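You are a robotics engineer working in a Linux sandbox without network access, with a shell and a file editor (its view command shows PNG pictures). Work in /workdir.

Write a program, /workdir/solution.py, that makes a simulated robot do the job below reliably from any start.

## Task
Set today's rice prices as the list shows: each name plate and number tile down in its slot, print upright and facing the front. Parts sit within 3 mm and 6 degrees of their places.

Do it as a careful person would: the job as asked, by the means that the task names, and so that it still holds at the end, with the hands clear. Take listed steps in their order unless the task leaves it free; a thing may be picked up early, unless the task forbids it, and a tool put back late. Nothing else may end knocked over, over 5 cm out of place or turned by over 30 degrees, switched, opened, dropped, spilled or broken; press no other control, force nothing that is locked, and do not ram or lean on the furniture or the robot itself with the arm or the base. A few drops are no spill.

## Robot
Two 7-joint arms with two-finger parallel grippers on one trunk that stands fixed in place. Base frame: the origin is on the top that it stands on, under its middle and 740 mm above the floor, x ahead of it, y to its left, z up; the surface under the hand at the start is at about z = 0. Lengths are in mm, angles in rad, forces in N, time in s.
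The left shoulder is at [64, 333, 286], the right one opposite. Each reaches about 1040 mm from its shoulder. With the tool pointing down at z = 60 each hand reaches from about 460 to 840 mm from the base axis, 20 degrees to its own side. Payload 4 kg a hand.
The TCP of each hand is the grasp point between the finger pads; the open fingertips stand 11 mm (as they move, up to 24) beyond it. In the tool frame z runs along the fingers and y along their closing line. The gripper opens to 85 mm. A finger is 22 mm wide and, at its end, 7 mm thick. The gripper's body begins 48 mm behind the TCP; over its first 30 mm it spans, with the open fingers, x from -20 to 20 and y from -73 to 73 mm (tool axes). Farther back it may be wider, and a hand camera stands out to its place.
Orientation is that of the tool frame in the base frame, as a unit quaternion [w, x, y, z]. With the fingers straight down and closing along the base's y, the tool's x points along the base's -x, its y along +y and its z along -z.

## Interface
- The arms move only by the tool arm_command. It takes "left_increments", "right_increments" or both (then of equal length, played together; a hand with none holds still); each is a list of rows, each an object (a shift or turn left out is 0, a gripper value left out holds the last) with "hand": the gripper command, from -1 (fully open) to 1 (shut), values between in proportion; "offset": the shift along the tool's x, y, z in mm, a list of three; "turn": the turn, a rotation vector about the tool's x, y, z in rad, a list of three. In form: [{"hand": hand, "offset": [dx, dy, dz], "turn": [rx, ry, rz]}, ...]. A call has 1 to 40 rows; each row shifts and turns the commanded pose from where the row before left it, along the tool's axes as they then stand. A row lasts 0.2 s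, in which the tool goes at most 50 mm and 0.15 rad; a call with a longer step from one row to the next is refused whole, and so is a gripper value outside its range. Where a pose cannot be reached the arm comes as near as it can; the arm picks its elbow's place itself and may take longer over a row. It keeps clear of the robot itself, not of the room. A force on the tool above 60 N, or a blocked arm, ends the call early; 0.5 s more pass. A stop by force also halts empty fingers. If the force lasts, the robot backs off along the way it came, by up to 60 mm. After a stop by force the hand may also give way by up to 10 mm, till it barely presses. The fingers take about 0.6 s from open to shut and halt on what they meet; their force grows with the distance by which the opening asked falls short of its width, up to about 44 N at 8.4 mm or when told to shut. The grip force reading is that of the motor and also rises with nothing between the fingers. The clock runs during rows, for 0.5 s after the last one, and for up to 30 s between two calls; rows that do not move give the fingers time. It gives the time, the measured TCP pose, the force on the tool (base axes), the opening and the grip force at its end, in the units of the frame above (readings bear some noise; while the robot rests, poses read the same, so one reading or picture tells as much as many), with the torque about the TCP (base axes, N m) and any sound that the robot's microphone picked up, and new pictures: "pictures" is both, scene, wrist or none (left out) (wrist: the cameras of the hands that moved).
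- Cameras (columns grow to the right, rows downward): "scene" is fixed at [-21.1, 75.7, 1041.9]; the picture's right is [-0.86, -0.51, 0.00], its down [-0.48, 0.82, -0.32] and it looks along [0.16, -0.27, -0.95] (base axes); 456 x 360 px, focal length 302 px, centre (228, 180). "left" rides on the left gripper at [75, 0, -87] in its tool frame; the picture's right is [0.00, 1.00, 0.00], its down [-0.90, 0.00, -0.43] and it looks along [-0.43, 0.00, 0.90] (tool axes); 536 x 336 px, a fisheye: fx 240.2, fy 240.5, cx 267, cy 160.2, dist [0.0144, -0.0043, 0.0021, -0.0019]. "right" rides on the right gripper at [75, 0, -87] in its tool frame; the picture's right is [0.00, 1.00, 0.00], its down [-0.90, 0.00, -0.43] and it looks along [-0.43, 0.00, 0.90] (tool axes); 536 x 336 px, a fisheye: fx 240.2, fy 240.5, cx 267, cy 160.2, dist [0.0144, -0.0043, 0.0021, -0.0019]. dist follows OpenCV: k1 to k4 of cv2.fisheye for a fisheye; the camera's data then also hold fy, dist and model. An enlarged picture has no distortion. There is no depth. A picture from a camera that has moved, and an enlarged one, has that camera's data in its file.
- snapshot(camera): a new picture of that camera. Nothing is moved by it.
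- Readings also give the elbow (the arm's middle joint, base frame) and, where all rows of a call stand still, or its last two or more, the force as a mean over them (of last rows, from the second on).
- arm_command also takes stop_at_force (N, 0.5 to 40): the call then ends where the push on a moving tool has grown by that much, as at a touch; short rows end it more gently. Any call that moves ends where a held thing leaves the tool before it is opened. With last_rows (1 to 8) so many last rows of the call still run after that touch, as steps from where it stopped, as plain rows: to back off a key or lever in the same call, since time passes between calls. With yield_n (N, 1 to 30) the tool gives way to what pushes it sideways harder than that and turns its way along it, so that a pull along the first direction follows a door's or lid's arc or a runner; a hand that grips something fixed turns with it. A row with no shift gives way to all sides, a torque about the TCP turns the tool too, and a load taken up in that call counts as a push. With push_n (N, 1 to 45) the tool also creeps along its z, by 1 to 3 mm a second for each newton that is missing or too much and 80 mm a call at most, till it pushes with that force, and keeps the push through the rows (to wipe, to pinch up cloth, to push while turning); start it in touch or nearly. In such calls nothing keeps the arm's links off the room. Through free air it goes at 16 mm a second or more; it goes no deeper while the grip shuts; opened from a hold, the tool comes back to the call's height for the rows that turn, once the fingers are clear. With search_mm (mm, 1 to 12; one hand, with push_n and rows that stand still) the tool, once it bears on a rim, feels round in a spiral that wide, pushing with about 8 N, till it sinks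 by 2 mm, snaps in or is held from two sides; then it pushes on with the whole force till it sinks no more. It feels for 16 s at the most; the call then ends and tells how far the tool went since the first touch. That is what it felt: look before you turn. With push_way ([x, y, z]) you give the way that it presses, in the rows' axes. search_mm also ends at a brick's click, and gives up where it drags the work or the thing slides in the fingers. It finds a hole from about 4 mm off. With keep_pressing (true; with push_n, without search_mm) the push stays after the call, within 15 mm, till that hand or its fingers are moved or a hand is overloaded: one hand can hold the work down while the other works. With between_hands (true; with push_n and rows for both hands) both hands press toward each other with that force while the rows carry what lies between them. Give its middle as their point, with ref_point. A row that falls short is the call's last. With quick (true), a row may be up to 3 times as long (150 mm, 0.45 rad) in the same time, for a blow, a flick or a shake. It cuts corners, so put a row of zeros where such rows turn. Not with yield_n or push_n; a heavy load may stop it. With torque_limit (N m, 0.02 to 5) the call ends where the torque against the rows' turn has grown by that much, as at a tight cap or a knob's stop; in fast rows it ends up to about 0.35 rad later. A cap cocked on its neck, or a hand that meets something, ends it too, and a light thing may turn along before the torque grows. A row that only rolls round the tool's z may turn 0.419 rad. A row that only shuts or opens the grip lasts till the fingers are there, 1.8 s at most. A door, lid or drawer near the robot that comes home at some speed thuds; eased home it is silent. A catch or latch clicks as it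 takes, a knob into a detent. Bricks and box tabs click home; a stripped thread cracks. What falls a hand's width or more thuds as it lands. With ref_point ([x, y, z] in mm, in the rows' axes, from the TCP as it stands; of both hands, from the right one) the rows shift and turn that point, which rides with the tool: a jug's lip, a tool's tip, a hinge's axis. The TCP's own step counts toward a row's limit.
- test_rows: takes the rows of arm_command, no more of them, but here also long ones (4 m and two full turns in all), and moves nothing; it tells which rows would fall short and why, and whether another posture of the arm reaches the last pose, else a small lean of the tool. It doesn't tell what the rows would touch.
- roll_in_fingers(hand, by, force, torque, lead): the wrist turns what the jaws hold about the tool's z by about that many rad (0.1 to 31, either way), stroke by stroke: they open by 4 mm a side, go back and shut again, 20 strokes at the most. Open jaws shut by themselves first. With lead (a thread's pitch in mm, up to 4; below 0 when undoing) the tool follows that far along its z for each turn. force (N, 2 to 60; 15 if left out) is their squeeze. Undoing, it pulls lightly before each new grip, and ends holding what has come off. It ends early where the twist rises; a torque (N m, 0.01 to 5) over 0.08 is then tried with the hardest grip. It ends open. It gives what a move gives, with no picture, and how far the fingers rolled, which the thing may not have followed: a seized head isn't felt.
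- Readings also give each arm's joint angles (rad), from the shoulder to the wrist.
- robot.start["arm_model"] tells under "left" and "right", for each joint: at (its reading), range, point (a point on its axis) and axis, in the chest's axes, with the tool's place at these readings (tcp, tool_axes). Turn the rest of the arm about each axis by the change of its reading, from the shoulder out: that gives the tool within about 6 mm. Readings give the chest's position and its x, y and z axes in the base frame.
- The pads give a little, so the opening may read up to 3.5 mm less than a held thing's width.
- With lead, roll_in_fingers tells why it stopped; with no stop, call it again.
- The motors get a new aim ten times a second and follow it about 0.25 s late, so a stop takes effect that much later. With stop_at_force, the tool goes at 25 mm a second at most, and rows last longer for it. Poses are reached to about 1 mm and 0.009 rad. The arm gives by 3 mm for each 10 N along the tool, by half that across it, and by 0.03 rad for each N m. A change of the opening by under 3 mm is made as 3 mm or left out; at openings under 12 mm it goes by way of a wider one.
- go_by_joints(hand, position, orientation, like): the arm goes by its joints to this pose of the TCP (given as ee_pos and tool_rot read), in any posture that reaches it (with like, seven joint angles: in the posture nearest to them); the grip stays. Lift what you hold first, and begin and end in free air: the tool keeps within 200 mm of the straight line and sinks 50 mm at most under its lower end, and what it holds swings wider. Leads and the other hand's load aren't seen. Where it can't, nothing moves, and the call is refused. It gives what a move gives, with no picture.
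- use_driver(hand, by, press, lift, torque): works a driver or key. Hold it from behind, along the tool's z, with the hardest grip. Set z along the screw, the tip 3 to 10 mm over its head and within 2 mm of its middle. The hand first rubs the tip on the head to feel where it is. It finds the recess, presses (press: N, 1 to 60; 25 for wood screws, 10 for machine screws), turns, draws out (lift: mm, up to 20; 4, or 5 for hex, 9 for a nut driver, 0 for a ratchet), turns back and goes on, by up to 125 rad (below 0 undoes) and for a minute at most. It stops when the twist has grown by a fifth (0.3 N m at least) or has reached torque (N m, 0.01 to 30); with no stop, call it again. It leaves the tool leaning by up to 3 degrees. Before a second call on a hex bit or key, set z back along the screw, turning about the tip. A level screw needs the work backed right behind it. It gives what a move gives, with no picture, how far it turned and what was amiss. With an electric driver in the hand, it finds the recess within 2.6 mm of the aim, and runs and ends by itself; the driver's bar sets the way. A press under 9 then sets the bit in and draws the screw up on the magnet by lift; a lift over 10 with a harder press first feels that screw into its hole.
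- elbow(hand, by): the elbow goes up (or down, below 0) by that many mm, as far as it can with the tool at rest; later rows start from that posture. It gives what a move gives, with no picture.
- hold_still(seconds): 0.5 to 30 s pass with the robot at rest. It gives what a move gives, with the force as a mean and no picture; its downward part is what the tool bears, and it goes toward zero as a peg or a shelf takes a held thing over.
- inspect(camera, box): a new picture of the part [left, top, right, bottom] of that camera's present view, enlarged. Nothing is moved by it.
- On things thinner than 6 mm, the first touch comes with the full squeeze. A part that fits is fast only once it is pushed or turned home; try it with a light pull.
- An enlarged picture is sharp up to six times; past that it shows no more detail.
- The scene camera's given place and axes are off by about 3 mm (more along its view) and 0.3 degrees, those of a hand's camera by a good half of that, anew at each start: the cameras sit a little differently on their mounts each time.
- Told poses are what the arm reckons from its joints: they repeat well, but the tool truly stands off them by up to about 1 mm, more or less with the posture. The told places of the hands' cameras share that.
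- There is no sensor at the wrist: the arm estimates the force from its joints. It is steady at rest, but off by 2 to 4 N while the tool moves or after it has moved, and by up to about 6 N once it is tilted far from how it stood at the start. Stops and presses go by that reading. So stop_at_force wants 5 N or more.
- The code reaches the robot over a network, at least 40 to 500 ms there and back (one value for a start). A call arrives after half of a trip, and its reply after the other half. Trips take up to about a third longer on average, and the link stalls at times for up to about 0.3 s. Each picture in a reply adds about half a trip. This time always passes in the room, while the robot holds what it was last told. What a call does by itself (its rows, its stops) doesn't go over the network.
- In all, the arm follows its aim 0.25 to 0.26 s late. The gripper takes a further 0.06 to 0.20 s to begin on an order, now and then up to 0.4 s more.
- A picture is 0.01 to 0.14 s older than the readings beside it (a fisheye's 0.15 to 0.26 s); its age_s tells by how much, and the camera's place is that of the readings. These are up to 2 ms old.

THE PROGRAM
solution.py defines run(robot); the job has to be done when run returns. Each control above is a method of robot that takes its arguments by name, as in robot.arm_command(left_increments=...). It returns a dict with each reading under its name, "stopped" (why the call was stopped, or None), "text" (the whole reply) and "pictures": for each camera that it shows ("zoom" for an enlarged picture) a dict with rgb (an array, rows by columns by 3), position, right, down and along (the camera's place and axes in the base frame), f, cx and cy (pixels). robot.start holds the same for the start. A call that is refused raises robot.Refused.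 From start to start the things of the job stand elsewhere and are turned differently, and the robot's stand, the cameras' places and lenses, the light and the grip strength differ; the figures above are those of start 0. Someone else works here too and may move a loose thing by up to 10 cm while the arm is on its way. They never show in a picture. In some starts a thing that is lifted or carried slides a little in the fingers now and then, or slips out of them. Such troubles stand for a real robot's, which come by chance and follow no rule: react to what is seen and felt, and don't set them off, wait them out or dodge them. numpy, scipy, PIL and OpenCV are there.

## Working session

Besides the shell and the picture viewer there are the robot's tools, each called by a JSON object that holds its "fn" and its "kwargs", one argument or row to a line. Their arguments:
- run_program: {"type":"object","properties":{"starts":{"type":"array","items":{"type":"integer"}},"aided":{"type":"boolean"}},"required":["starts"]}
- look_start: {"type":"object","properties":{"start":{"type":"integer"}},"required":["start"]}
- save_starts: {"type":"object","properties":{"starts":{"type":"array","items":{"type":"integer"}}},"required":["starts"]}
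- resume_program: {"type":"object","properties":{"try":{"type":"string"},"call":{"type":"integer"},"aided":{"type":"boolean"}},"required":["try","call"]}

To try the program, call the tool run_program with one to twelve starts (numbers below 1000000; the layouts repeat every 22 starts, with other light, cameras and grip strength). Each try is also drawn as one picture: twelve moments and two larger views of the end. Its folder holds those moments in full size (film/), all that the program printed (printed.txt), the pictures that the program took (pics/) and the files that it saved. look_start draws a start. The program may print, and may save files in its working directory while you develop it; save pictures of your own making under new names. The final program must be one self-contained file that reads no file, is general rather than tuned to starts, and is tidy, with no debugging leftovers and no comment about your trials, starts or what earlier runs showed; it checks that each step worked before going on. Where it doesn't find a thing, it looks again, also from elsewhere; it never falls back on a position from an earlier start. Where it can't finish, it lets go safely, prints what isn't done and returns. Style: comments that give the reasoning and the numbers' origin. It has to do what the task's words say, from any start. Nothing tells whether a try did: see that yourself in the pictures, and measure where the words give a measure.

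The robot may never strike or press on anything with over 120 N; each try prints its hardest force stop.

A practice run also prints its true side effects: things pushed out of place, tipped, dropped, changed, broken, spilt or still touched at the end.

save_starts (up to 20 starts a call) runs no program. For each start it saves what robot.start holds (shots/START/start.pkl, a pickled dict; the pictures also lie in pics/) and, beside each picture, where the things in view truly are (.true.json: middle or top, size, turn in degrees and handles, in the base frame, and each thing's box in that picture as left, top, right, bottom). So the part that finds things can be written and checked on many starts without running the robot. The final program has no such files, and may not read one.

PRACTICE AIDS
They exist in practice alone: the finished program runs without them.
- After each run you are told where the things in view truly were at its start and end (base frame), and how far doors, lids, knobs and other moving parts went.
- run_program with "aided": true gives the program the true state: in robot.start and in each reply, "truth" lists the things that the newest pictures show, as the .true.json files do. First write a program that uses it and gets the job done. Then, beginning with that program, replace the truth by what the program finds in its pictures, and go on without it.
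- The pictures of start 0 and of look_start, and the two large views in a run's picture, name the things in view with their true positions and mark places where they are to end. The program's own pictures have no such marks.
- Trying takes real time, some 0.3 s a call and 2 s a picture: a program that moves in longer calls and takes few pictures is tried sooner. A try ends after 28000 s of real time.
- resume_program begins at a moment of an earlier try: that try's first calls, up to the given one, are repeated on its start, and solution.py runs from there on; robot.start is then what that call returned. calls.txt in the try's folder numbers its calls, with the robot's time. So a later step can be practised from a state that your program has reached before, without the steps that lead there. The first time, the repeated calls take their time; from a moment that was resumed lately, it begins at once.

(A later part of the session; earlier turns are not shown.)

```bash
cd /workdir && ls && wc -l src/*.py && cat build.sh && cat src/a_geom.py src/b_arm.py
```

```text
__pycache__
base.py
boardfit.pkl
boards.pkl
build.sh
cam.py
dev.py
ed.py
exp
keep
mont.py
old
pics
runs
sheet.py
shots
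solution.py
src
start0
t1.py
t10.py
t11.py
t12.py
t13.py
t14.py
t15.py
t16.py
t17.py
t18.py
t2.py
t20.py
t21.py
t22.py
t23.py
t24.py
t25.py
t26.py
t27.py
t28.py
t29.py
t3.py
t30.py
t31.py
t32.py
t33.py
t34.py
t35.py
t36.py
t37.py
t38.py
t39.py
t4.py
t40.py
t41.py
t42.py
t43.py
t44.py
t45.py
t46.py
t47.py
t48.py
t49.py
t5.py
t50.py
t51.py
t52.py
t53.py
t54.py
t55.py
t56.py
t57.py
t58.py
t59.py
t6.py
t60.py
t61.py
t7.py
t8.py
t9.py
view
   206 src/a_geom.py
   222 src/b_arm.py
   123 src/c_pic.py
   255 src/d_fit.py
   186 src/e_loose.py
   125 src/f_body.py
    87 src/g_grips.py
   208 src/h_world.py
   257 src/i_plan.py
   311 src/j_survey.py
   354 src/k_job.py
     8 src/run.py
    89 src/z_dev.py
  2431 total
#!/bin/bash
# ./build.sh [test file]: the development build; ./build.sh final: the real one
cd /workdir
if [ "$1" = final ]; then cat src/[a-y]_*.py src/run.py > solution.py
elif [ -n "$1" ]; then cat src/[a-y]_*.py > solution.py; sed "/^#TEST/r $1" src/z_dev.py >> solution.py
else cat src/[a-y]_*.py src/z_dev.py > solution.py; fi
python3 -m py_compile solution.py
"""Set the rice prices: read the list, then move each plate and tile from its holder to its slot.

The list's cells have the colours of the pieces that they ask for. Each piece is pinched by its
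faces, carried upright and lowered into its slot, with a look before and after each of these steps.
One that slips out is searched for, picked up as it lies and, if need be, passed to the other hand.

Lengths are in mm and angles in rad. A pose is a 4x4 matrix in the base frame. Board, holders,
list and pieces all have x to the right as seen from their front, y to their back and z up.
"""
import contextlib
import copy
import functools
import itertools

import cv2
import numpy as np
from scipy.ndimage import gaussian_filter, gaussian_filter1d
from scipy.optimize import least_squares, linear_sum_assignment
from scipy.spatial.distance import cdist
from scipy.spatial.transform import Rotation

HANDS = ("left", "right")
CAMERAS = ("scene",) + HANDS
UP = np.array([0.0, 0.0, 1.0])


class Trouble(Exception):
    """A step did not work; the text says what was seen or felt."""


class NoWay(Trouble):
    """No posture or path was found, or the robot refused it."""


class Hopeless(Trouble):
    """All has been tried that trying again would try."""


MISHAPS = (Trouble, ValueError)    # numpy and scipy raise the latter where a picture leaves nothing to fit


# ---------------------------------------------------------------------------- poses and boxes
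def pose(at=(0, 0, 0), turn=(0, 0, 0)):
    """The pose with this place and this rotation vector."""
    result = np.eye(4)
    result[:3, :3] = Rotation.from_rotvec(np.array(turn, float)).as_matrix()
    result[:3, 3] = at
    return result


def pose_of_axes(at, x, y, z):
    result = np.eye(4)
    result[:3] = np.column_stack([x, y, z, at])
    return result


def flat_pose(x, y, yaw):
    return pose((x, y, 0), (0, 0, yaw))


def yaw_of(frame):
    return np.arctan2(frame[1, 0], frame[0, 0])


def raised(frame, by):
    return pose((0, 0, by)) @ frame


def backed(tool, by):
    """The tool drawn back along its fingers."""
    return tool @ pose((0, 0, -by))


def nudged(frame, change):
    """The pose shifted along and turned about its own axes."""
    return frame @ pose(change[:3], change[3:])


def inverse(frame):
    return np.linalg.inv(frame)


def apply(frame, points):
    return np.asarray(points, float) @ frame[:3, :3].T + frame[:3, 3]


def turn_of(frame):
    return Rotation.from_matrix(frame[:3, :3]).as_rotvec()


def gap(one, other):
    """The distance and the angle between two poses."""
    step = inverse(one) @ other
    return np.linalg.norm(step[:3, 3]), np.linalg.norm(turn_of(step))


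def close_to(one, other, distance, angle):
    return np.all(np.array(gap(one, other)) < (distance, angle))


def unit(vectors):
    return vectors / np.maximum(np.linalg.norm(vectors, axis=-1, keepdims=True), 1e-9)


def direction(bearing, dip):
    """The unit vector with this bearing that points this far below the level, in degrees."""
    bearing, dip = np.radians([bearing, dip])
    return np.array([np.cos(bearing) * np.cos(dip), np.sin(bearing) * np.cos(dip), -np.sin(dip)])


def ramp(values, zero, one):
    return np.clip((values - zero) / (one - zero), 0, 1).astype(np.float32)


def first(count, items):
    return itertools.islice(items, count)


def surest(results):
    """Of results (pose, mark, ...) the one with the best mark."""
    return max(results, key=lambda result: result[1])


def grid(*axes):
    return np.stack(np.meshgrid(*axes, indexing="ij"), -1).reshape(-1, len(axes)).astype(float)


def block(foot, size):
    """A box, as (pose of its middle, half sizes), that stands on the pose foot."""
    return foot @ pose((0, 0, size[2] / 2)), np.array(size, float) / 2


def placed(frame, boxes):
    return [(frame @ middle, half) for middle, half in boxes]


def grown(boxes, by):
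    return [(middle, half + by) for middle, half in boxes]


def shell(boxes, spacing):
    """Points on the boxes' surfaces, corners included, at most spacing apart."""
    points = []
    for middle, half in boxes:
        lattice = grid(*[np.linspace(-1, 1, int(2 * size / spacing) + 2) for size in half])
        points.append(apply(middle, lattice[np.abs(lattice).max(1) == 1] * half))
    return np.concatenate(points)


def outside(points, boxes):
    """How far each point lies outside the nearest box; below 0 within one."""
    columns = np.reshape(points, (-1, 3)).T.copy()
    least = np.full(columns.shape[1], np.inf)
    for middle, half in boxes:
        beyond = np.abs(middle[:3, :3].T @ (columns - middle[:3, 3:])) - half[:, None]
        least = np.minimum(least, np.sqrt((np.maximum(beyond, 0) ** 2).sum(0)) + np.minimum(beyond.max(0), 0))
    return least.reshape(np.shape(points)[:-1])


# ---------------------------------------------------------------------------- the things
# All sizes were measured in enlarged pictures of the hand cameras. A piece's frame is at its middle.
THICK, HEIGHT = 7.0, 56.0
SIZE = {"plate": np.array([100.0, THICK, HEIGHT]), "tile": np.array([40.0, THICK, HEIGHT])}
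PRINT_WIDTH = {"plate": 82.0, "tile": 20.0}
# A box looks the same after these half turns; only the print tells them apart.
FLIPS = [pose(turn=np.pi * np.array(axis)) for axis in ((0, 0, 0), (0, 0, 1), (0, 1, 0), (1, 0, 0))]

SOCKET = 12.0                        # depth of a slot; its 2 mm lead-in catches a piece 2.4 mm off
STEP_RUN, BOARD_WIDTH = 46.0, 248.0
TREADS = [((step - 1.5) * STEP_RUN, 22.0 + 24.0 * step) for step in range(4)]    # as (y, z)
# The slots, from the low step up and from left to right, as (kind, pose of the piece).
SLOTS = [(kind, pose((x, y, z + HEIGHT / 2)))
         for y, z in TREADS for kind, x in (("plate", -56.5), ("tile", 36.5), ("tile", 90.5))]
STEP_BOXES = [block(pose((0, y, 0)), (BOARD_WIDTH, STEP_RUN, z)) for y, z in TREADS]
RIM_BOXES = [block(raised(slot, -HEIGHT / 2), (SIZE[kind][0] + 9.3, THICK + 8.9, SOCKET)) for kind, slot in SLOTS]

# A holder is a base with rows of sockets, in which the pieces' feet stand 20 above the table.
BASES = {"plate": (242.0, 110.0, 18.0), "tile": (210.0, 144.0, 18.0)}
SEAT_ROWS = {"plate": ((-60, 60), (-28, 28)), "tile": ((-70, 0, 70), (-50, 0, 50))}
SEATS = {kind: [pose((x, y, 20 + HEIGHT / 2)) for y in ys for x in xs] for kind, (xs, ys) in SEAT_ROWS.items()}
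SEAT_BOXES = {kind: [block(raised(seat, -2 - HEIGHT / 2), (SIZE[kind][0] + 11, THICK + 10.4, SOCKET))
                     for seat in seats] for kind, seats in SEATS.items()}

# The list is a 420 x 300 sheet that leans back by 30 degrees on two ribs and a base plate. Its
# cells, as (left, right, bottom, top) on the sheet, come in the order of SLOTS.
SHEET = pose((0, -96, 86), (-np.radians(30.5), 0, 0))
CELLS = [(left, right, 15 + 65 * row, 68 + 65 * row)
         for row in range(4) for left, right in ((-126, 44), (65, 120), (133, 188))]
LIST_BOXES = [block(SHEET @ pose((0, 3, 0)), (420, 6, 300)), block(pose(), (348, 202, 4))]
LIST_BOXES += [block(pose((x, 5, 0)), (10, 190, 86)) for x in (-120, 120)]

BODIES = {"board": STEP_BOXES + RIM_BOXES, "list": LIST_BOXES}
BODIES.update({kind: [block(pose(), size)] + SEAT_BOXES[kind] for kind, size in BASES.items()})
SOCKETS = {("board", number): slot for number, slot in enumerate(SLOTS)}
SOCKETS.update({(kind, number): (kind, seat) for kind in SEATS for number, seat in enumerate(SEATS[kind])})
CLUTTER_TOP = 95.0                   # the cartons, 90 high, are the tallest things that are not modelled


def piece_box(frame, kind):
    return frame, SIZE[kind] / 2


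def on_sheet(points):
    return apply(SHEET, np.insert(np.array(points, float), 1, 0, axis=-1))


# ---------------------------------------------------------------------------- the arms
WIDE = 85.0    # the gripper's full opening


def fingertip(opening):
    """How far the fingertips stand beyond the TCP: they ride on 57 mm links, 11 when open, 24 when shut."""
    return np.sqrt(57 ** 2 - (opening / 2 - 5.7) ** 2) - 32.6


def hand_boxes(opening):
    """The hand's shape in the tool frame, as the other hand's camera shows it."""
    inner, tip = opening / 2, fingertip(opening)
    boxes = [block(pose((0, 0, -98)), (40, 80, 50)), block(pose((0, 0, -155)), (76, 76, 60)),    # palm and wrist
             block(pose((81, 0, -118)), (34, 34, 40)), block(pose((-42, 0, -119)), (32, 34, 40))]    # cameras
    knuckle = np.array([56 + 0.04 * opening, -62 - 0.25 * opening])
    links = (((inner + 23, tip - 48), knuckle, 28), ((inner + 9, tip - 46), (13, -74), 40), ((31, -80), knuckle, 14))
    for side in (-1, 1):
        boxes += [block(pose((0, side * (inner + 3.5), tip - 38)), (22, 7, 38)),
                  block(pose((0, side * (inner + 9.5), tip - 41)), (20, 6, 34)),
                  block(pose((0, side * (inner + 15), tip - 56)), (28, 28, 17))]
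        for one, other, width in links:
            (y, z), (run, rise) = np.add(one, other) / 2, np.subtract(other, one)
            boxes.append((pose((0, side * y, z), (np.arctan2(-side * run, rise), 0, 0)),
                          np.array([width, 13, np.hypot(run, rise) + 12]) / 2))
    return boxes


# For quick checks, balls (x, y, z, radius) in the tool frame cover the same shape and the arm's end.
WRIST_BALLS = np.array([(0, 0, -255, 48), (0, 0, -205, 46), (0, 0, -160, 46), (52, 22, -165, 30), (52, -22, -165, 30)])
HAND_BALLS = np.r_[WRIST_BALLS, [(0, 0, -112, 44), (84, 0, -103, 28), (50, 0, -112, 22), (-42, 0, -99, 27),
                                 (0, 48, -70, 19), (0, -48, -70, 19), (0, 0, -70, 26)]].astype(float)


def finger_balls(opening):
    inner, tip = opening / 2, fingertip(opening)
    return np.array([ball for side in (-1, 1) for ball in
                     ((0, side * (inner + 14), tip - 52, 23), (0, side * (inner + 5), tip - 14, 17))])


# The trunk's mast leans back from the base's origin and carries a head.
MAST_BALLS = np.array([(0, 0, 30, 50), (40, 0, 105, 40), (-40, 0, 105, 45), (-120, -15, 820, 115)]
                      + [(-160 * t, 0, 120 + 590 * t, 30) for t in np.linspace(0, 1, 15)], float)


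class Arm:
    """Kinematics from robot.start["arm_model"]. With all joints at zero the arm stands straight
    up, and its axes are z, y, z, y, z, y, z: a shoulder, an elbow and a wrist."""

    def __init__(self, name, start):
        model = start["arm_model"][name]
        self.name = name
        self.low, self.high = np.array(model["range"]).T
        chain = pose_of_axes(start["chest position"], *start["chest axes"])
        axes, points = [], []
        for axis, point, reading in zip(unit(np.array(model["axis"])), np.array(model["point"]), model["at"]):
            axes.append(chain[:3, :3] @ axis)
            points.append(apply(chain, point))
            chain = chain @ pose(point, -reading * axis) @ pose(-point)
        self.axes, self.points = np.array(axes), np.array(points)
        self.twists = np.zeros((7, 4, 4))    # each joint's motion per rad
        self.twists[:, :3, :3] = np.cross(np.eye(3), self.axes[:, None])
        self.twists[:, :3, 3] = np.cross(self.points, self.axes)
        self.tool = chain @ pose_of_axes(model["tcp"], *model["tool_axes"])
        self.signs = np.sign(self.axes.sum(1))
        self.shoulder, elbow, wrist = self.points[[1, 3, 5]]
        self.upper, self.fore = elbow[2] - self.shoulder[2], wrist[2] - elbow[2]
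        self.hand_length = self.tool[2, 3] - wrist[2]
        # The links are about 46 thick, and their housings bulge at the joints.
        self.column = np.array([(*self.points[0, :2], z, 47 + 13 * ramp(z, 160, 280)) for z in range(30, 290, 25)])
        self.links = [(1, self.shoulder + UP * self.upper * t, r) for t, r in
                      ((0.2, 56), (0.36, 50), (0.52, 48), (0.68, 52), (0.84, 60), (1, 66))]
        self.links += [(3, elbow + UP * self.fore * t, r) for t, r in
                       ((0.22, 60), (0.42, 50), (0.62, 48), (0.82, 52), (1, 58))]

    def chain(self, joints):
        """For each link and posture the motion from the zero posture (Rodrigues), and the tool's poses."""
        angles, twists = joints.T[..., None, None], self.twists[:, None]
        steps = np.eye(4) + np.sin(angles) * twists + (1 - np.cos(angles)) * (twists @ twists)
        motions = np.array(list(itertools.accumulate(steps, np.matmul)))
        return motions, motions[-1] @ self.tool

    def tool_at(self, joints):
        return self.chain(np.array([joints], float))[1][0]

    def balls(self, joints, tool_balls):
        """The middles (postures, balls, 3) and the radii of the balls that cover the moving links."""
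        motions, tools = self.chain(joints)
        links = [motions[link][:, :3, :3] @ point + motions[link][:, :3, 3] for link, point, _ in self.links]
        hand = tool_balls[:, :3] @ tools[:, :3, :3].transpose(0, 2, 1) + tools[:, None, :3, 3]
        radii = np.r_[[radius for _, _, radius in self.links], tool_balls[:, 3]]
        return np.concatenate([np.stack(links, 1), hand], 1), radii

    def follow(self, joints, target):
        """Bring each posture to the target by the least joint motion; tells which got there."""
        for _ in range(8):
            motions, tools = self.chain(joints)
            # A lever of 300 makes shifts and turns weigh alike.
            turn = Rotation.from_matrix(target[:3, :3] @ tools[:, :3, :3].transpose(0, 2, 1)).as_rotvec()
            error = np.c_[(target[:3, 3] - tools[:, :3, 3]) / 300, turn]
            there = np.linalg.norm(error, axis=1) < 1e-3
            if there.all():
                break
            axes = np.einsum("jnab,jb->nja", motions[..., :3, :3], self.axes)
            points = np.einsum("jnab,jb->nja", motions[..., :3, :], np.c_[self.points, np.ones(7)])
            jacobian = np.concatenate([np.cross(axes, tools[:, None, :3, 3] - points) / 300, axes], 2)
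            normal = jacobian.transpose(0, 2, 1) @ jacobian + 1e-4 * np.eye(6)
            joints = joints + np.clip((jacobian @ np.linalg.solve(normal, error[..., None]))[..., 0], -0.3, 0.3)
        return joints, there

    def postures(self, target):
        """Postures that reach the target with the elbow up or to a side and the wrist either way.
        The closed form leaves out the few mm by which the axes miss each other; follow mends that."""
        reach = target[:3, 3] - self.hand_length * target[:3, 2] - self.shoulder
        bend = (reach @ reach - self.upper ** 2 - self.fore ** 2) / (2 * self.upper * self.fore)
        if not np.cos(self.high[3]) < bend < 1:
            return np.zeros((0, 7))
        q4 = np.arccos(bend)
        q3 = np.linspace(-1.65, 1.65, 23)
        q3 = q3[np.abs(self.fore * np.sin(q4) * np.sin(q3)) < np.hypot(*reach[:2])]
        ahead, aside = self.fore * np.sin(q4) * np.array([np.cos(q3), np.sin(q3)])
        out = np.sqrt(reach[0] ** 2 + reach[1] ** 2 - aside ** 2)
        q2 = np.arctan2(out, reach[2]) - np.arctan2(ahead, self.upper + self.fore * bend)
        q1 = np.arctan2(reach[1], reach[0]) - np.arctan2(aside, out)
        joints = np.column_stack([q1, q2, q3, q4 + 0 * q3, 0 * q3, 0 * q3, 0 * q3])
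        rest = self.chain(joints * self.signs)[0][3][:, :3, :3].transpose(0, 2, 1) \
            @ target[:3, :3] @ self.tool[:3, :3].T
        joints[:, 4] = np.arctan2(rest[:, 1, 2], rest[:, 0, 2])
        joints[:, 5] = np.arccos(np.clip(rest[:, 2, 2], -1, 1))
        joints[:, 6] = np.arctan2(rest[:, 2, 1], -rest[:, 2, 0])
        flipped = joints * (1, 1, 1, 1, 1, -1, 1) + (0, 0, 0, 0, np.pi, 0, np.pi)
        joints, there = self.follow(np.r_[joints, flipped] * self.signs, target)
        joints = (joints[there] + np.pi) % (2 * np.pi) - np.pi
        return joints[self.margin(joints) > 0.03]

    def margin(self, joints):
        return np.minimum(joints - self.low, self.high - joints).min(-1)

    def strain(self, joints):
        """A cost that grows near a joint's end, a straight elbow or wrist, and with a low elbow."""
        near_end = np.maximum(0.35 - np.minimum(joints - self.low, self.high - joints), 0) / 0.35
        straight = np.maximum(0.6 - joints[:, 3], 0) / 0.6 + 0.5 * np.maximum(0.3 - np.abs(joints[:, 5]), 0) / 0.3
        return 4 * (near_end ** 2).sum(1) + 4 * straight ** 2 + 0.5 * joints[:, 2] ** 2


class Room:
    """What one arm has to keep clear of: boxes, balls (the mast and the other arm), the table's
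    clutter, the bounds of the work in x and y, and postures in which it has met something."""

    def __init__(self, arm, boxes, balls, bounds, blocked):
        self.arm, self.boxes, self.balls, self.bounds, self.blocked = arm, boxes, balls, bounds, blocked

    def clearance(self, joints, load=None):
        """The least free distance for each posture. On the way, load gives the balls of the fingers
        and what they hold. Without it the hand is at work, close to things by design, and only the
        arm is checked against those."""
        middles, radii = self.arm.balls(joints, HAND_BALLS if load is None else np.r_[HAND_BALLS, load])
        links = len(self.arm.links)
        arm = slice(links + len(WRIST_BALLS) if load is None else None)

        def between(some, balls):
            apart = cdist(middles[:, some].reshape(-1, 3), balls[:, :3]) - balls[:, 3]
            return (apart.min(1).reshape(len(joints), -1) - radii[some]).min(1)

        # A hand at work may go below the clutter's top; a load is carried just above it.
        floor = np.full(len(radii), CLUTTER_TOP)
        floor[links + 2:] = 0 if load is None else CLUTTER_TOP - 20
        inside = np.minimum(middles[..., :2] - self.bounds[0], self.bounds[1] - middles[..., :2]).min(2)
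        free = [(middles[..., 2] - radii - floor).min(1), (inside - radii).min(1),
                (outside(middles[:, arm], self.boxes) - radii[arm]).min(1),
                between(slice(None), self.balls), between(slice(links - 2, None), self.arm.column),
                (np.linalg.norm(middles[:, links:, None] - middles[:, None, :5], axis=-1)    # hand and upper arm
                 - radii[links:, None] - radii[:5]).min((1, 2))]
        free += [200 * (np.abs(joints - posture).max(1) - 0.3) for posture in self.blocked]
        return np.min(free, axis=0)

    def way(self, begin, end, load):
        """Postures from begin to end between which the joints can go straight: at once, by a raised
        middle, or else as two random trees find them (RRT-connect)."""
        ends = np.array([begin, end])
        at_ends = self.clearance(ends, load)

        def is_open(*nodes):
            joints = np.concatenate([np.linspace(one, other, int(np.abs(other - one).max() / 0.04) + 2)
                                     for one, other in zip(nodes, nodes[1:])])
            # 12 mm to spare; near an end that has less, the demand grows by 30 mm for each rad.
            demand = (at_ends - 3 + 30 * np.abs(joints[:, None] - ends).max(2)).min(1)
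            return np.all(self.clearance(joints, load) >= np.minimum(demand, 12))

        if is_open(begin, end):
            return [begin, end]
        middle = ends.mean(0)
        for rise in (30, 60, 100, 150):
            (via,), (there,) = self.arm.follow(middle[None], raised(self.arm.tool_at(middle), rise))
            if there and self.arm.margin(via) > 0.05 and is_open(begin, via, end):
                return [begin, via, end]
        chance = np.random.default_rng(0)
        low = np.maximum(ends.min(0) - 0.8, self.arm.low + 0.08)
        high = np.minimum(ends.max(0) + 0.8, self.arm.high - 0.08)
        trees = [[[begin]], [[end]]]     # each node is kept as the whole way from its root

        def nearest(tree, joints):
            return min(tree, key=lambda way: np.abs(way[-1] - joints).sum())

        for attempt in range(1500):
            growing, other = trees[attempt % 2], trees[1 - attempt % 2]
            aim = chance.uniform(low, high)
            way = nearest(growing, aim)
            node = way[-1] + (aim - way[-1]) * min(1, chance.uniform(0.1, 0.7) / np.abs(aim - way[-1]).max())
            if not is_open(way[-1], node):
                continue
            growing.append(way + [node])
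            rest = nearest(other, node)
            if is_open(node, rest[-1]):
                whole = (growing[-1] + rest[::-1])[::1 if attempt % 2 == 0 else -1]
                short = [0]
                while short[-1] < len(whole) - 1:
                    short.append(next((k for k in range(len(whole) - 1, short[-1] + 1, -1)
                                       if is_open(whole[short[-1]], whole[k])), short[-1] + 1))
                return [whole[k] for k in short]
        raise NoWay(f"the {self.arm.name} arm finds no free way")
```

```bash
cd /workdir && cat src/k_job.py
```

```text
# ---------------------------------------------------------------------------- the job
ROUNDS = 4    # how often the list is gone through at most


class Job(Surveyor):
    """The steps that bring a piece nearer to its slot, each with its check, and their order."""

    def measure(self, hand, socket):
        """Renew the socket's place from close by, which also cancels the arm's own error of about 1 mm.
        Edges that fit have a support of 0.5 or more, but for deep shade or a grazing view. In doubt, wide
        views have to agree with the new place, or else with the old one. Returns the picture."""
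        owner, joints = socket[0], self.joints(hand)
        old = self.frames[owner]
        picture = self.zoom(hand, apply(self.seat(socket), grid((-90, 90), (-75, 75), (-18, 28))))
        new, support = self.thing(owner).settle([picture], old, 6, self.boxes(but=owner))
        if support < 0.5 or not close_to(new, old, 5, 0.03):
            self.find_again(owner, hand)
            if support < FAINT or not close_to(new, self.frames[owner], 5, 0.03):
                new = old
            if not close_to(new, self.frames[owner], 5, 0.03):
                raise Trouble(f"the {NAMES[owner]} was not where it had been")
            self.go(hand, joints)
        self.frames[owner] = new
        return picture

    def shows_top(self, picture, piece):
        """Whether the piece's colour shows where its top should be, or that place is hidden."""
        tone = top_tone(picture, piece.kind, self.where(piece))
        return tone is None or tone_gap(shades(piece.tone), tone).min() < 0.25

    def is_there(self, hand, piece):
        if piece.socket:
            return self.shows_top(self.measure(hand, piece.socket), piece)
        picture = self.zoom(hand, shell(grown([piece_box(piece.frame, piece.kind)], 15), 200))
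        return self.fit(piece, self.clues(piece, [picture]), piece.frame, (1, 1, 1, 0.02, 0.02, 0.02))[1] > FOUND / 3

    def pinch(self, hand, piece, grip):
        """Bring the open fingers round the piece, by feel and lined up anew 40 before it, and shut them."""
        frame, begin, opening = self.where(piece), self.tool(hand), self.opening(hand)
        tool = frame @ grip
        try:
            for back in (40, 0):
                if self.feel(hand, backed(tool, back)) > 3:
                    raise Trouble("the fingers met something on their way to it")
                if back:
                    self.reach(hand, backed(tool, back), within=1.0)
            self.rows(hand, [{"hand": 1}, {}])
            if not self.holds(hand, piece.kind, grip):
                raise Trouble("the fingers missed it")
        except Trouble:
            piece.doubt(frame, grip)
            self.set_opening(hand, opening)
            self.glide(hand, backed(self.tool(hand), 40), begin)
            raise
        # The pads centre the piece; in their plane the grip is as the tool has come to stand.
        missed = apply(inverse(tool), self.tool(hand)[:3, 3]) * (1, 0, 1)
        piece.hand, piece.grip, piece.socket = hand, grip @ pose(missed), None

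    def lift(self, hand, tool):
        """Rise to this pose, even if the piece slips out on the way."""
        try:
            self.reach(hand, tool)
        except Trouble:
            self.glide(hand, tool)
            raise

    def take(self, piece, choice):
        hand, grip = choice.hand, choice.grip
        self.set_opening(hand, pinched(piece.kind, grip) + choice.play)
        self.go(hand, choice.posture)
        if not self.is_there(hand, piece):
            piece.doubt(self.where(piece), grip)
            raise Trouble("it was not where it had been")
        self.pinch(hand, piece, grip)
        self.lift(hand, raised(self.tool(hand), LIFT))

    def drag(self, piece, choice, shift):
        """Press on the piece and draw it along. 8 N is twice the force reading's drift."""
        hand, frame = choice.hand, self.where(piece)
        self.set_opening(hand, 0)
        self.go(hand, choice.posture)
        piece.rest(frame, lost=True)
        try:
            if self.feel(hand, backed(frame @ choice.grip, -2)) > 8:
                raise Trouble("the fingers met something on their way to it")
            piece.frame = pose(shift) @ frame
            self.glide(hand, self.tool(hand), pose(shift) @ self.tool(hand), speed=30, push_n=8, push_way=self.down(hand))
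        finally:
            self.glide(hand, backed(self.tool(hand), 30), waiting(self.tool(hand)))

    def insert(self, hand, seated):
        """Lower the piece by feel; tells whether it is in. On the rim or its lead-in the tool stops
        10 or more above its aim, while a piece that has slid in the fingers makes up to about 5.
        A mere brush with the lead-in stops it too, so it feels twice before it searches."""
        def is_in():
            return self.tool(hand)[2, 3] < seated[2, 3] + 6.5

        self.reach(hand, raised(seated, LIFT), raised(seated, SOCKET + 16), within=0.8)
        for _ in range(2):
            self.feel(hand, raised(seated, -3))
            if is_in():
                return True
        self.rows(hand, [{}] * 3, push_n=10, push_way=self.down(hand), search_mm=4)
        return is_in()

    def let_go(self, piece, socket=None):
        hand, frame, wide = piece.hand, self.where(piece), gape(piece.kind, piece.grip)
        piece.rest(frame, socket, lost=socket is None)
        self.rows(hand, [{"hand": 1 - 2 * wide / WIDE}, {}])
        self.reach(hand, backed(self.tool(hand), 40), waiting(self.tool(hand)))

    def put(self, piece, choice):
        hand, socket = choice.hand, choice.socket
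        self.go(hand, choice.posture)
        self.measure(hand, socket)
        seated = self.seat(socket) @ piece.grip
        try:
            if not self.insert(hand, seated):
                piece.shaky = True
                raise Trouble("it did not go into the socket")
        except Trouble:
            self.lift(hand, raised(seated, LIFT))
            raise
        self.let_go(piece, socket)
        if not self.shows_top(self.zoom(hand, shell([piece_box(self.seat(socket), piece.kind)], 100)), piece):
            piece.rest(self.seat(socket), lost=True)
            raise Trouble("it does not stand in the socket")

    def gauge(self, piece, hands):
        """Measure the grip with these hands' cameras; tells whether the piece was made out. It can only
        have slid and turned in the pads' plane; whatever else the pictures show is the arms' own error."""
        frame = self.where(piece)
        box = piece_box(frame, piece.kind)
        pictures = [self.zoom(hand, shell(grown([box], 18), 200)) for hand in hands]
        clues = [held_clue(picture, box, piece.density) for picture in pictures]
        closing = np.rint(np.abs(piece.grip[:3, 1]))
        free = np.r_[1 - closing, closing]
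        seen, sure = surest(self.fit(piece, clues, guess, np.repeat((1.5, 0.01), 3) * (1 + 2 * free))
                            for guess in slid(clues, piece.kind, frame, free))
        if sure < FAINT:
            return False
        change = inverse(frame) @ seen
        piece.grip = inverse(nudged(np.eye(4), np.r_[change[:3, 3], turn_of(change)] * free)) @ piece.grip
        if len(piece.likely_flips()) > 1:
            piece.learn(sum(against_flips(picture, piece.kind, seen, ()) for picture in pictures))
        return True

    def meet(self, piece, planner, tools, back):
        """Bring the other hand to wait before the first of these poses at the piece that it gets to."""
        giver = piece.hand
        for tool in tools:
            offer, wait = planner.meeting(tool, back)
            if offer is not None:
                self.go(giver, offer)
                self.travel(other_hand(giver), wait)
                return tool
        raise NoWay("the hands find no place to meet")

    def show(self, piece, planner):
        """Show the piece to the other hand's camera, since a hand's own sees it edge on. Chance has a
        say in the view, so that a second one differs from the first."""
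        other = other_hand(piece.hand)
        hiding = placed(piece.grip, hand_boxes(self.opening(piece.hand)))
        face = grid(*[np.linspace(-half, half, 7) for half in SIZE[piece.kind] / 2 * (1, 0, 1)])
        options = []
        for side, roll, lean in itertools.product((-1, 1), np.arange(4) * np.pi / 2, (-0.45, 0.45)):
            camera = backed(pose(turn=(side * np.pi / 2, 0, 0)) @ pose(turn=(0, 0, roll)) @ pose(turn=(lean, 0, 0)), 220)
            rays = face - camera[:3, 3]
            hidden = np.mean(np.min([crossing(box, camera[:3, 3], rays) for box in hiding], axis=0) < 1)
            options.append((hidden + 0.1 * side + 0.3 * self.chance.random(), camera @ AIM @ inverse(self.eye[other])))
        self.set_opening(other, WIDE)
        piece.shaky = False    # if the look fails, the next touch has to tell
        self.meet(piece, planner, [tool for _, tool in sorted(options, key=lambda option: option[0])], 0)
        if not self.gauge(piece, [other]):
            raise Trouble("it cannot be made out in the fingers")
        if len(piece.likely_flips()) > 1:    # take the likeliest way round; the last look at the board will tell
            piece.against[1:] += 6

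    def hand_over(self, piece, planner):
        giver, taker, held = piece.hand, other_hand(piece.hand), piece.grip
        self.set_opening(taker, THICK + 14)
        grip = self.meet(piece, planner, first(12, planner.receiving(giver, held)), 100)
        self.gauge(piece, HANDS)
        if hands_gap(piece.kind, piece.grip, grip) < 2:
            raise Trouble("it has slid in the fingers")
        self.pinch(taker, piece, grip)
        try:
            self.rows(giver, [{"hand": 1 - 2 * gape(piece.kind, held) / WIDE}, {}])
        finally:
            self.lift(giver, backed(self.tool(giver), 100))

    def lay_down(self, piece):
        """Lower the piece onto the table, far from all known things and where the overview shows bare wood."""
        hand, scene = piece.hand, self.overview[0]
        spots = grid(np.arange(200, 440, 30), np.arange(*self.bounds()[:, 1], 30), [0])
        around = spots[:, None] + grid((-60, 0, 60), (-60, 0, 60), [0])
        costs = 10 * scene.read(scene.project(around), layers(scene)["foreign"]).mean(1)
        costs += 10 * ramp(outside(spots, self.boxes(but=piece)), 120, 0) + np.abs(spots[:, 1] - self.where(piece)[1, 3]) / 200
        choices = [(cost, pose(spot + 220 * UP, (0, 0, roll)) @ pose(turn=(0, np.pi, 0)))
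                   for cost, spot in zip(costs, spots) for roll in np.arange(4) * np.pi / 2]
        joints = self.best_posture(hand, choices, self.planning_room(hand))[1]
        if joints is None:
            raise NoWay("there is no room to lay it down")
        self.go(hand, joints)
        self.feel(hand, raised(self.tool(hand), -220))
        self.let_go(piece)

    def put_down(self, piece):
        """Let go safely: in any free socket, or else on the table."""
        with contextlib.suppress(Trouble):
            planner = Planner(self, piece, piece.home)
            choice = planner.setting(piece.hand, piece.grip, planner.free_sockets())
            if choice and len(piece.likely_flips()) == 1:
                self.put(piece, choice)
        for _ in range(3):
            with contextlib.suppress(Trouble):
                if piece.hand:
                    self.lay_down(piece)

    def set_aside(self, other, piece, goal):
        """Move the other piece out of this one's way: to a socket 130 or more from it, best its own."""
        box = piece_box(self.where(piece), piece.kind)
        sockets = [socket for socket in Planner(self, other, self.goal(other)).free_sockets()
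                   if socket not in (goal, other.socket) and gap(self.seat(socket), box[0])[0] > 130]
        way_up = [piece_box(raised(self.where(other), rise), other.kind) for rise in (0, HEIGHT)]
        if sockets:
            self.place(other, sockets[0])
        if outside(shell([box], 5), way_up).min() < 4:    # it may have leant on the other
            piece.rest(box[0], lost=True)
        if other.socket not in sockets:
            raise Hopeless(f"the {other} is in its way")

    def free(self, piece, planner):
        """Make room round a piece that no grip gets at. One that lies on top of something falls if it
        is dragged off, so for that one this is the last resort."""
        choice, shift = planner.dragging()
        blocker = None if choice and piece.frame[2, 3] < 20 else planner.blocker()
        if not (choice or blocker):
            raise Hopeless("no grip gets at it, and it cannot be dragged out")
        return self.set_aside(blocker, piece, planner.goal) if blocker else self.drag(piece, choice, shift)

    def advance(self, piece, goal):
        """Do the next step for this piece, whatever state it is in."""
        if piece.lost:
            return self.search(piece)
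        planner = Planner(self, piece, goal)
        if piece.hand and (piece.shaky or len(piece.likely_flips()) > 1):
            return self.show(piece, planner)
        if piece.hand:
            choice = planner.outlet(piece.hand, piece.grip)
            return self.put(piece, choice) if choice else self.hand_over(piece, planner)
        for other in self.pieces:
            if other.socket == goal:
                return self.set_aside(other, piece, goal)
        choice = planner.taking()
        if piece.socket and not (choice and planner.is_free(goal)):
            raise Hopeless("there is no way to its slot")
        return self.take(piece, choice) if choice else self.free(piece, planner)

    def place(self, piece, goal):
        """A piece takes two steps, or about six after a slip; 30 leave room for several mishaps. After
        the same trouble for the third time the piece has to wait for the next round."""
        troubles = []
        for _ in range(30):
            if piece.socket == goal:
                return
            try:
                self.advance(piece, goal)
            except MISHAPS as trouble:
                print(f"{piece}: {trouble}")
                troubles.append(str(trouble)[:30])
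                if isinstance(trouble, Hopeless) or troubles.count(troubles[-1]) == 3:
                    break
        if piece.hand:
            self.put_down(piece)

    def stands_right(self, picture, piece):
        """Whether the picture shows the piece in its slot, and its print no other way than it should be.
        What was known of the print before counts for 12 rows at most, half of a clear view's."""
        clues, others = self.clues(piece, [picture]), self.boxes(but=piece)
        known = np.minimum(piece.against - piece.against[0], 12)
        for lean in (0, -0.08, 0.08):    # as far as the slot's play of 0.9 lets it lean
            seat = self.seat(piece.socket) @ pose(-23 * UP, (lean, 0, 0)) @ pose(23 * UP)
            frame = piece_model(piece.kind).align([picture], seat, (5, 0, 14, 0, 0.12, 0), others)
            frame, sure = self.fit(piece, clues, frame, (2, 0.5, 2, 0.01, 0.03, 0.01))
            against = known + against_flips(picture, piece.kind, frame, others)
            if sure > FOUND and is_seated(frame, seat) and against[0] + 8 < against[1:].min():
                return True
        return False

    def check(self):
        """Look at the board from its front, from up to four places. A piece that none of them shows
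        upright in its slot counts as lost, and so gets a closer look in the next round."""
        doubtful = [piece for piece in self.wanted if piece.socket and piece.socket[0] == "board"]
        board = self.thing("board")
        outline = shell(placed(self.frames["board"], board.boxes), 100)
        for hand in HANDS:
            self.set_opening(hand, WIDE)
        for hand in first(4, self.views(outline.mean(0), 290, self.front_ways("board", (50, 60, 40, 68)))):
            picture = self.zoom(hand, outline)
            frame, support = board.settle([picture], self.frames["board"], 6)
            if support > 0.42:
                self.frames["board"] = frame
                doubtful = [piece for piece in doubtful if not self.stands_right(picture, piece)]
            if not doubtful:
                return
        for piece in doubtful:
            print(f"{piece}: it is not seen to stand right")
            piece.rest(self.where(piece), lost=True)

    def goal(self, piece):
        return ("board", self.wanted.index(piece)) if piece in self.wanted else piece.home

    def undone(self):
        """The pieces that are not where they belong. Strays come first, as they may be in the way. Then,
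        from the low step up, no set piece is taller than the next, so the hand has most room."""
        pieces = [piece for piece in self.pieces if piece.socket != self.goal(piece)]
        return sorted(pieces, key=lambda piece: (piece.socket is not None, self.goal(piece)))

    def work(self):
        try:
            self.survey()
        except MISHAPS as trouble:
            print(f"{trouble}; looking again")
            self.survey()
        for _ in range(ROUNDS):
            tried = []    # one that was set, but then set aside for another, gets a new turn in the same round
            while pieces := [piece for piece in self.undone() if piece not in tried]:
                self.place(pieces[0], self.goal(pieces[0]))
                tried += [pieces[0]] if pieces[0] in self.undone() else []
            with contextlib.suppress(*MISHAPS):
                self.check()
                if not self.undone():
                    return

    def finish(self):
        """Let go of whatever is still held, and take the hands clear."""
        for piece in self.pieces:
            if piece.hand:
                self.put_down(piece)
        for hand in sorted(HANDS, key=lambda hand: hand in self.parked):
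            with contextlib.suppress(Trouble):
                self.park(hand)

    def report(self):
        if not self.wanted:
            print("Not done: no piece has been set.")
        for piece in self.undone():
            owner, number = self.goal(piece)
            print(f"Not done: the {piece} is not seen to stand in slot {number + 1} of the {NAMES[owner]}.")
        if self.wanted and not self.undone():
            print("All prices are set.")
```

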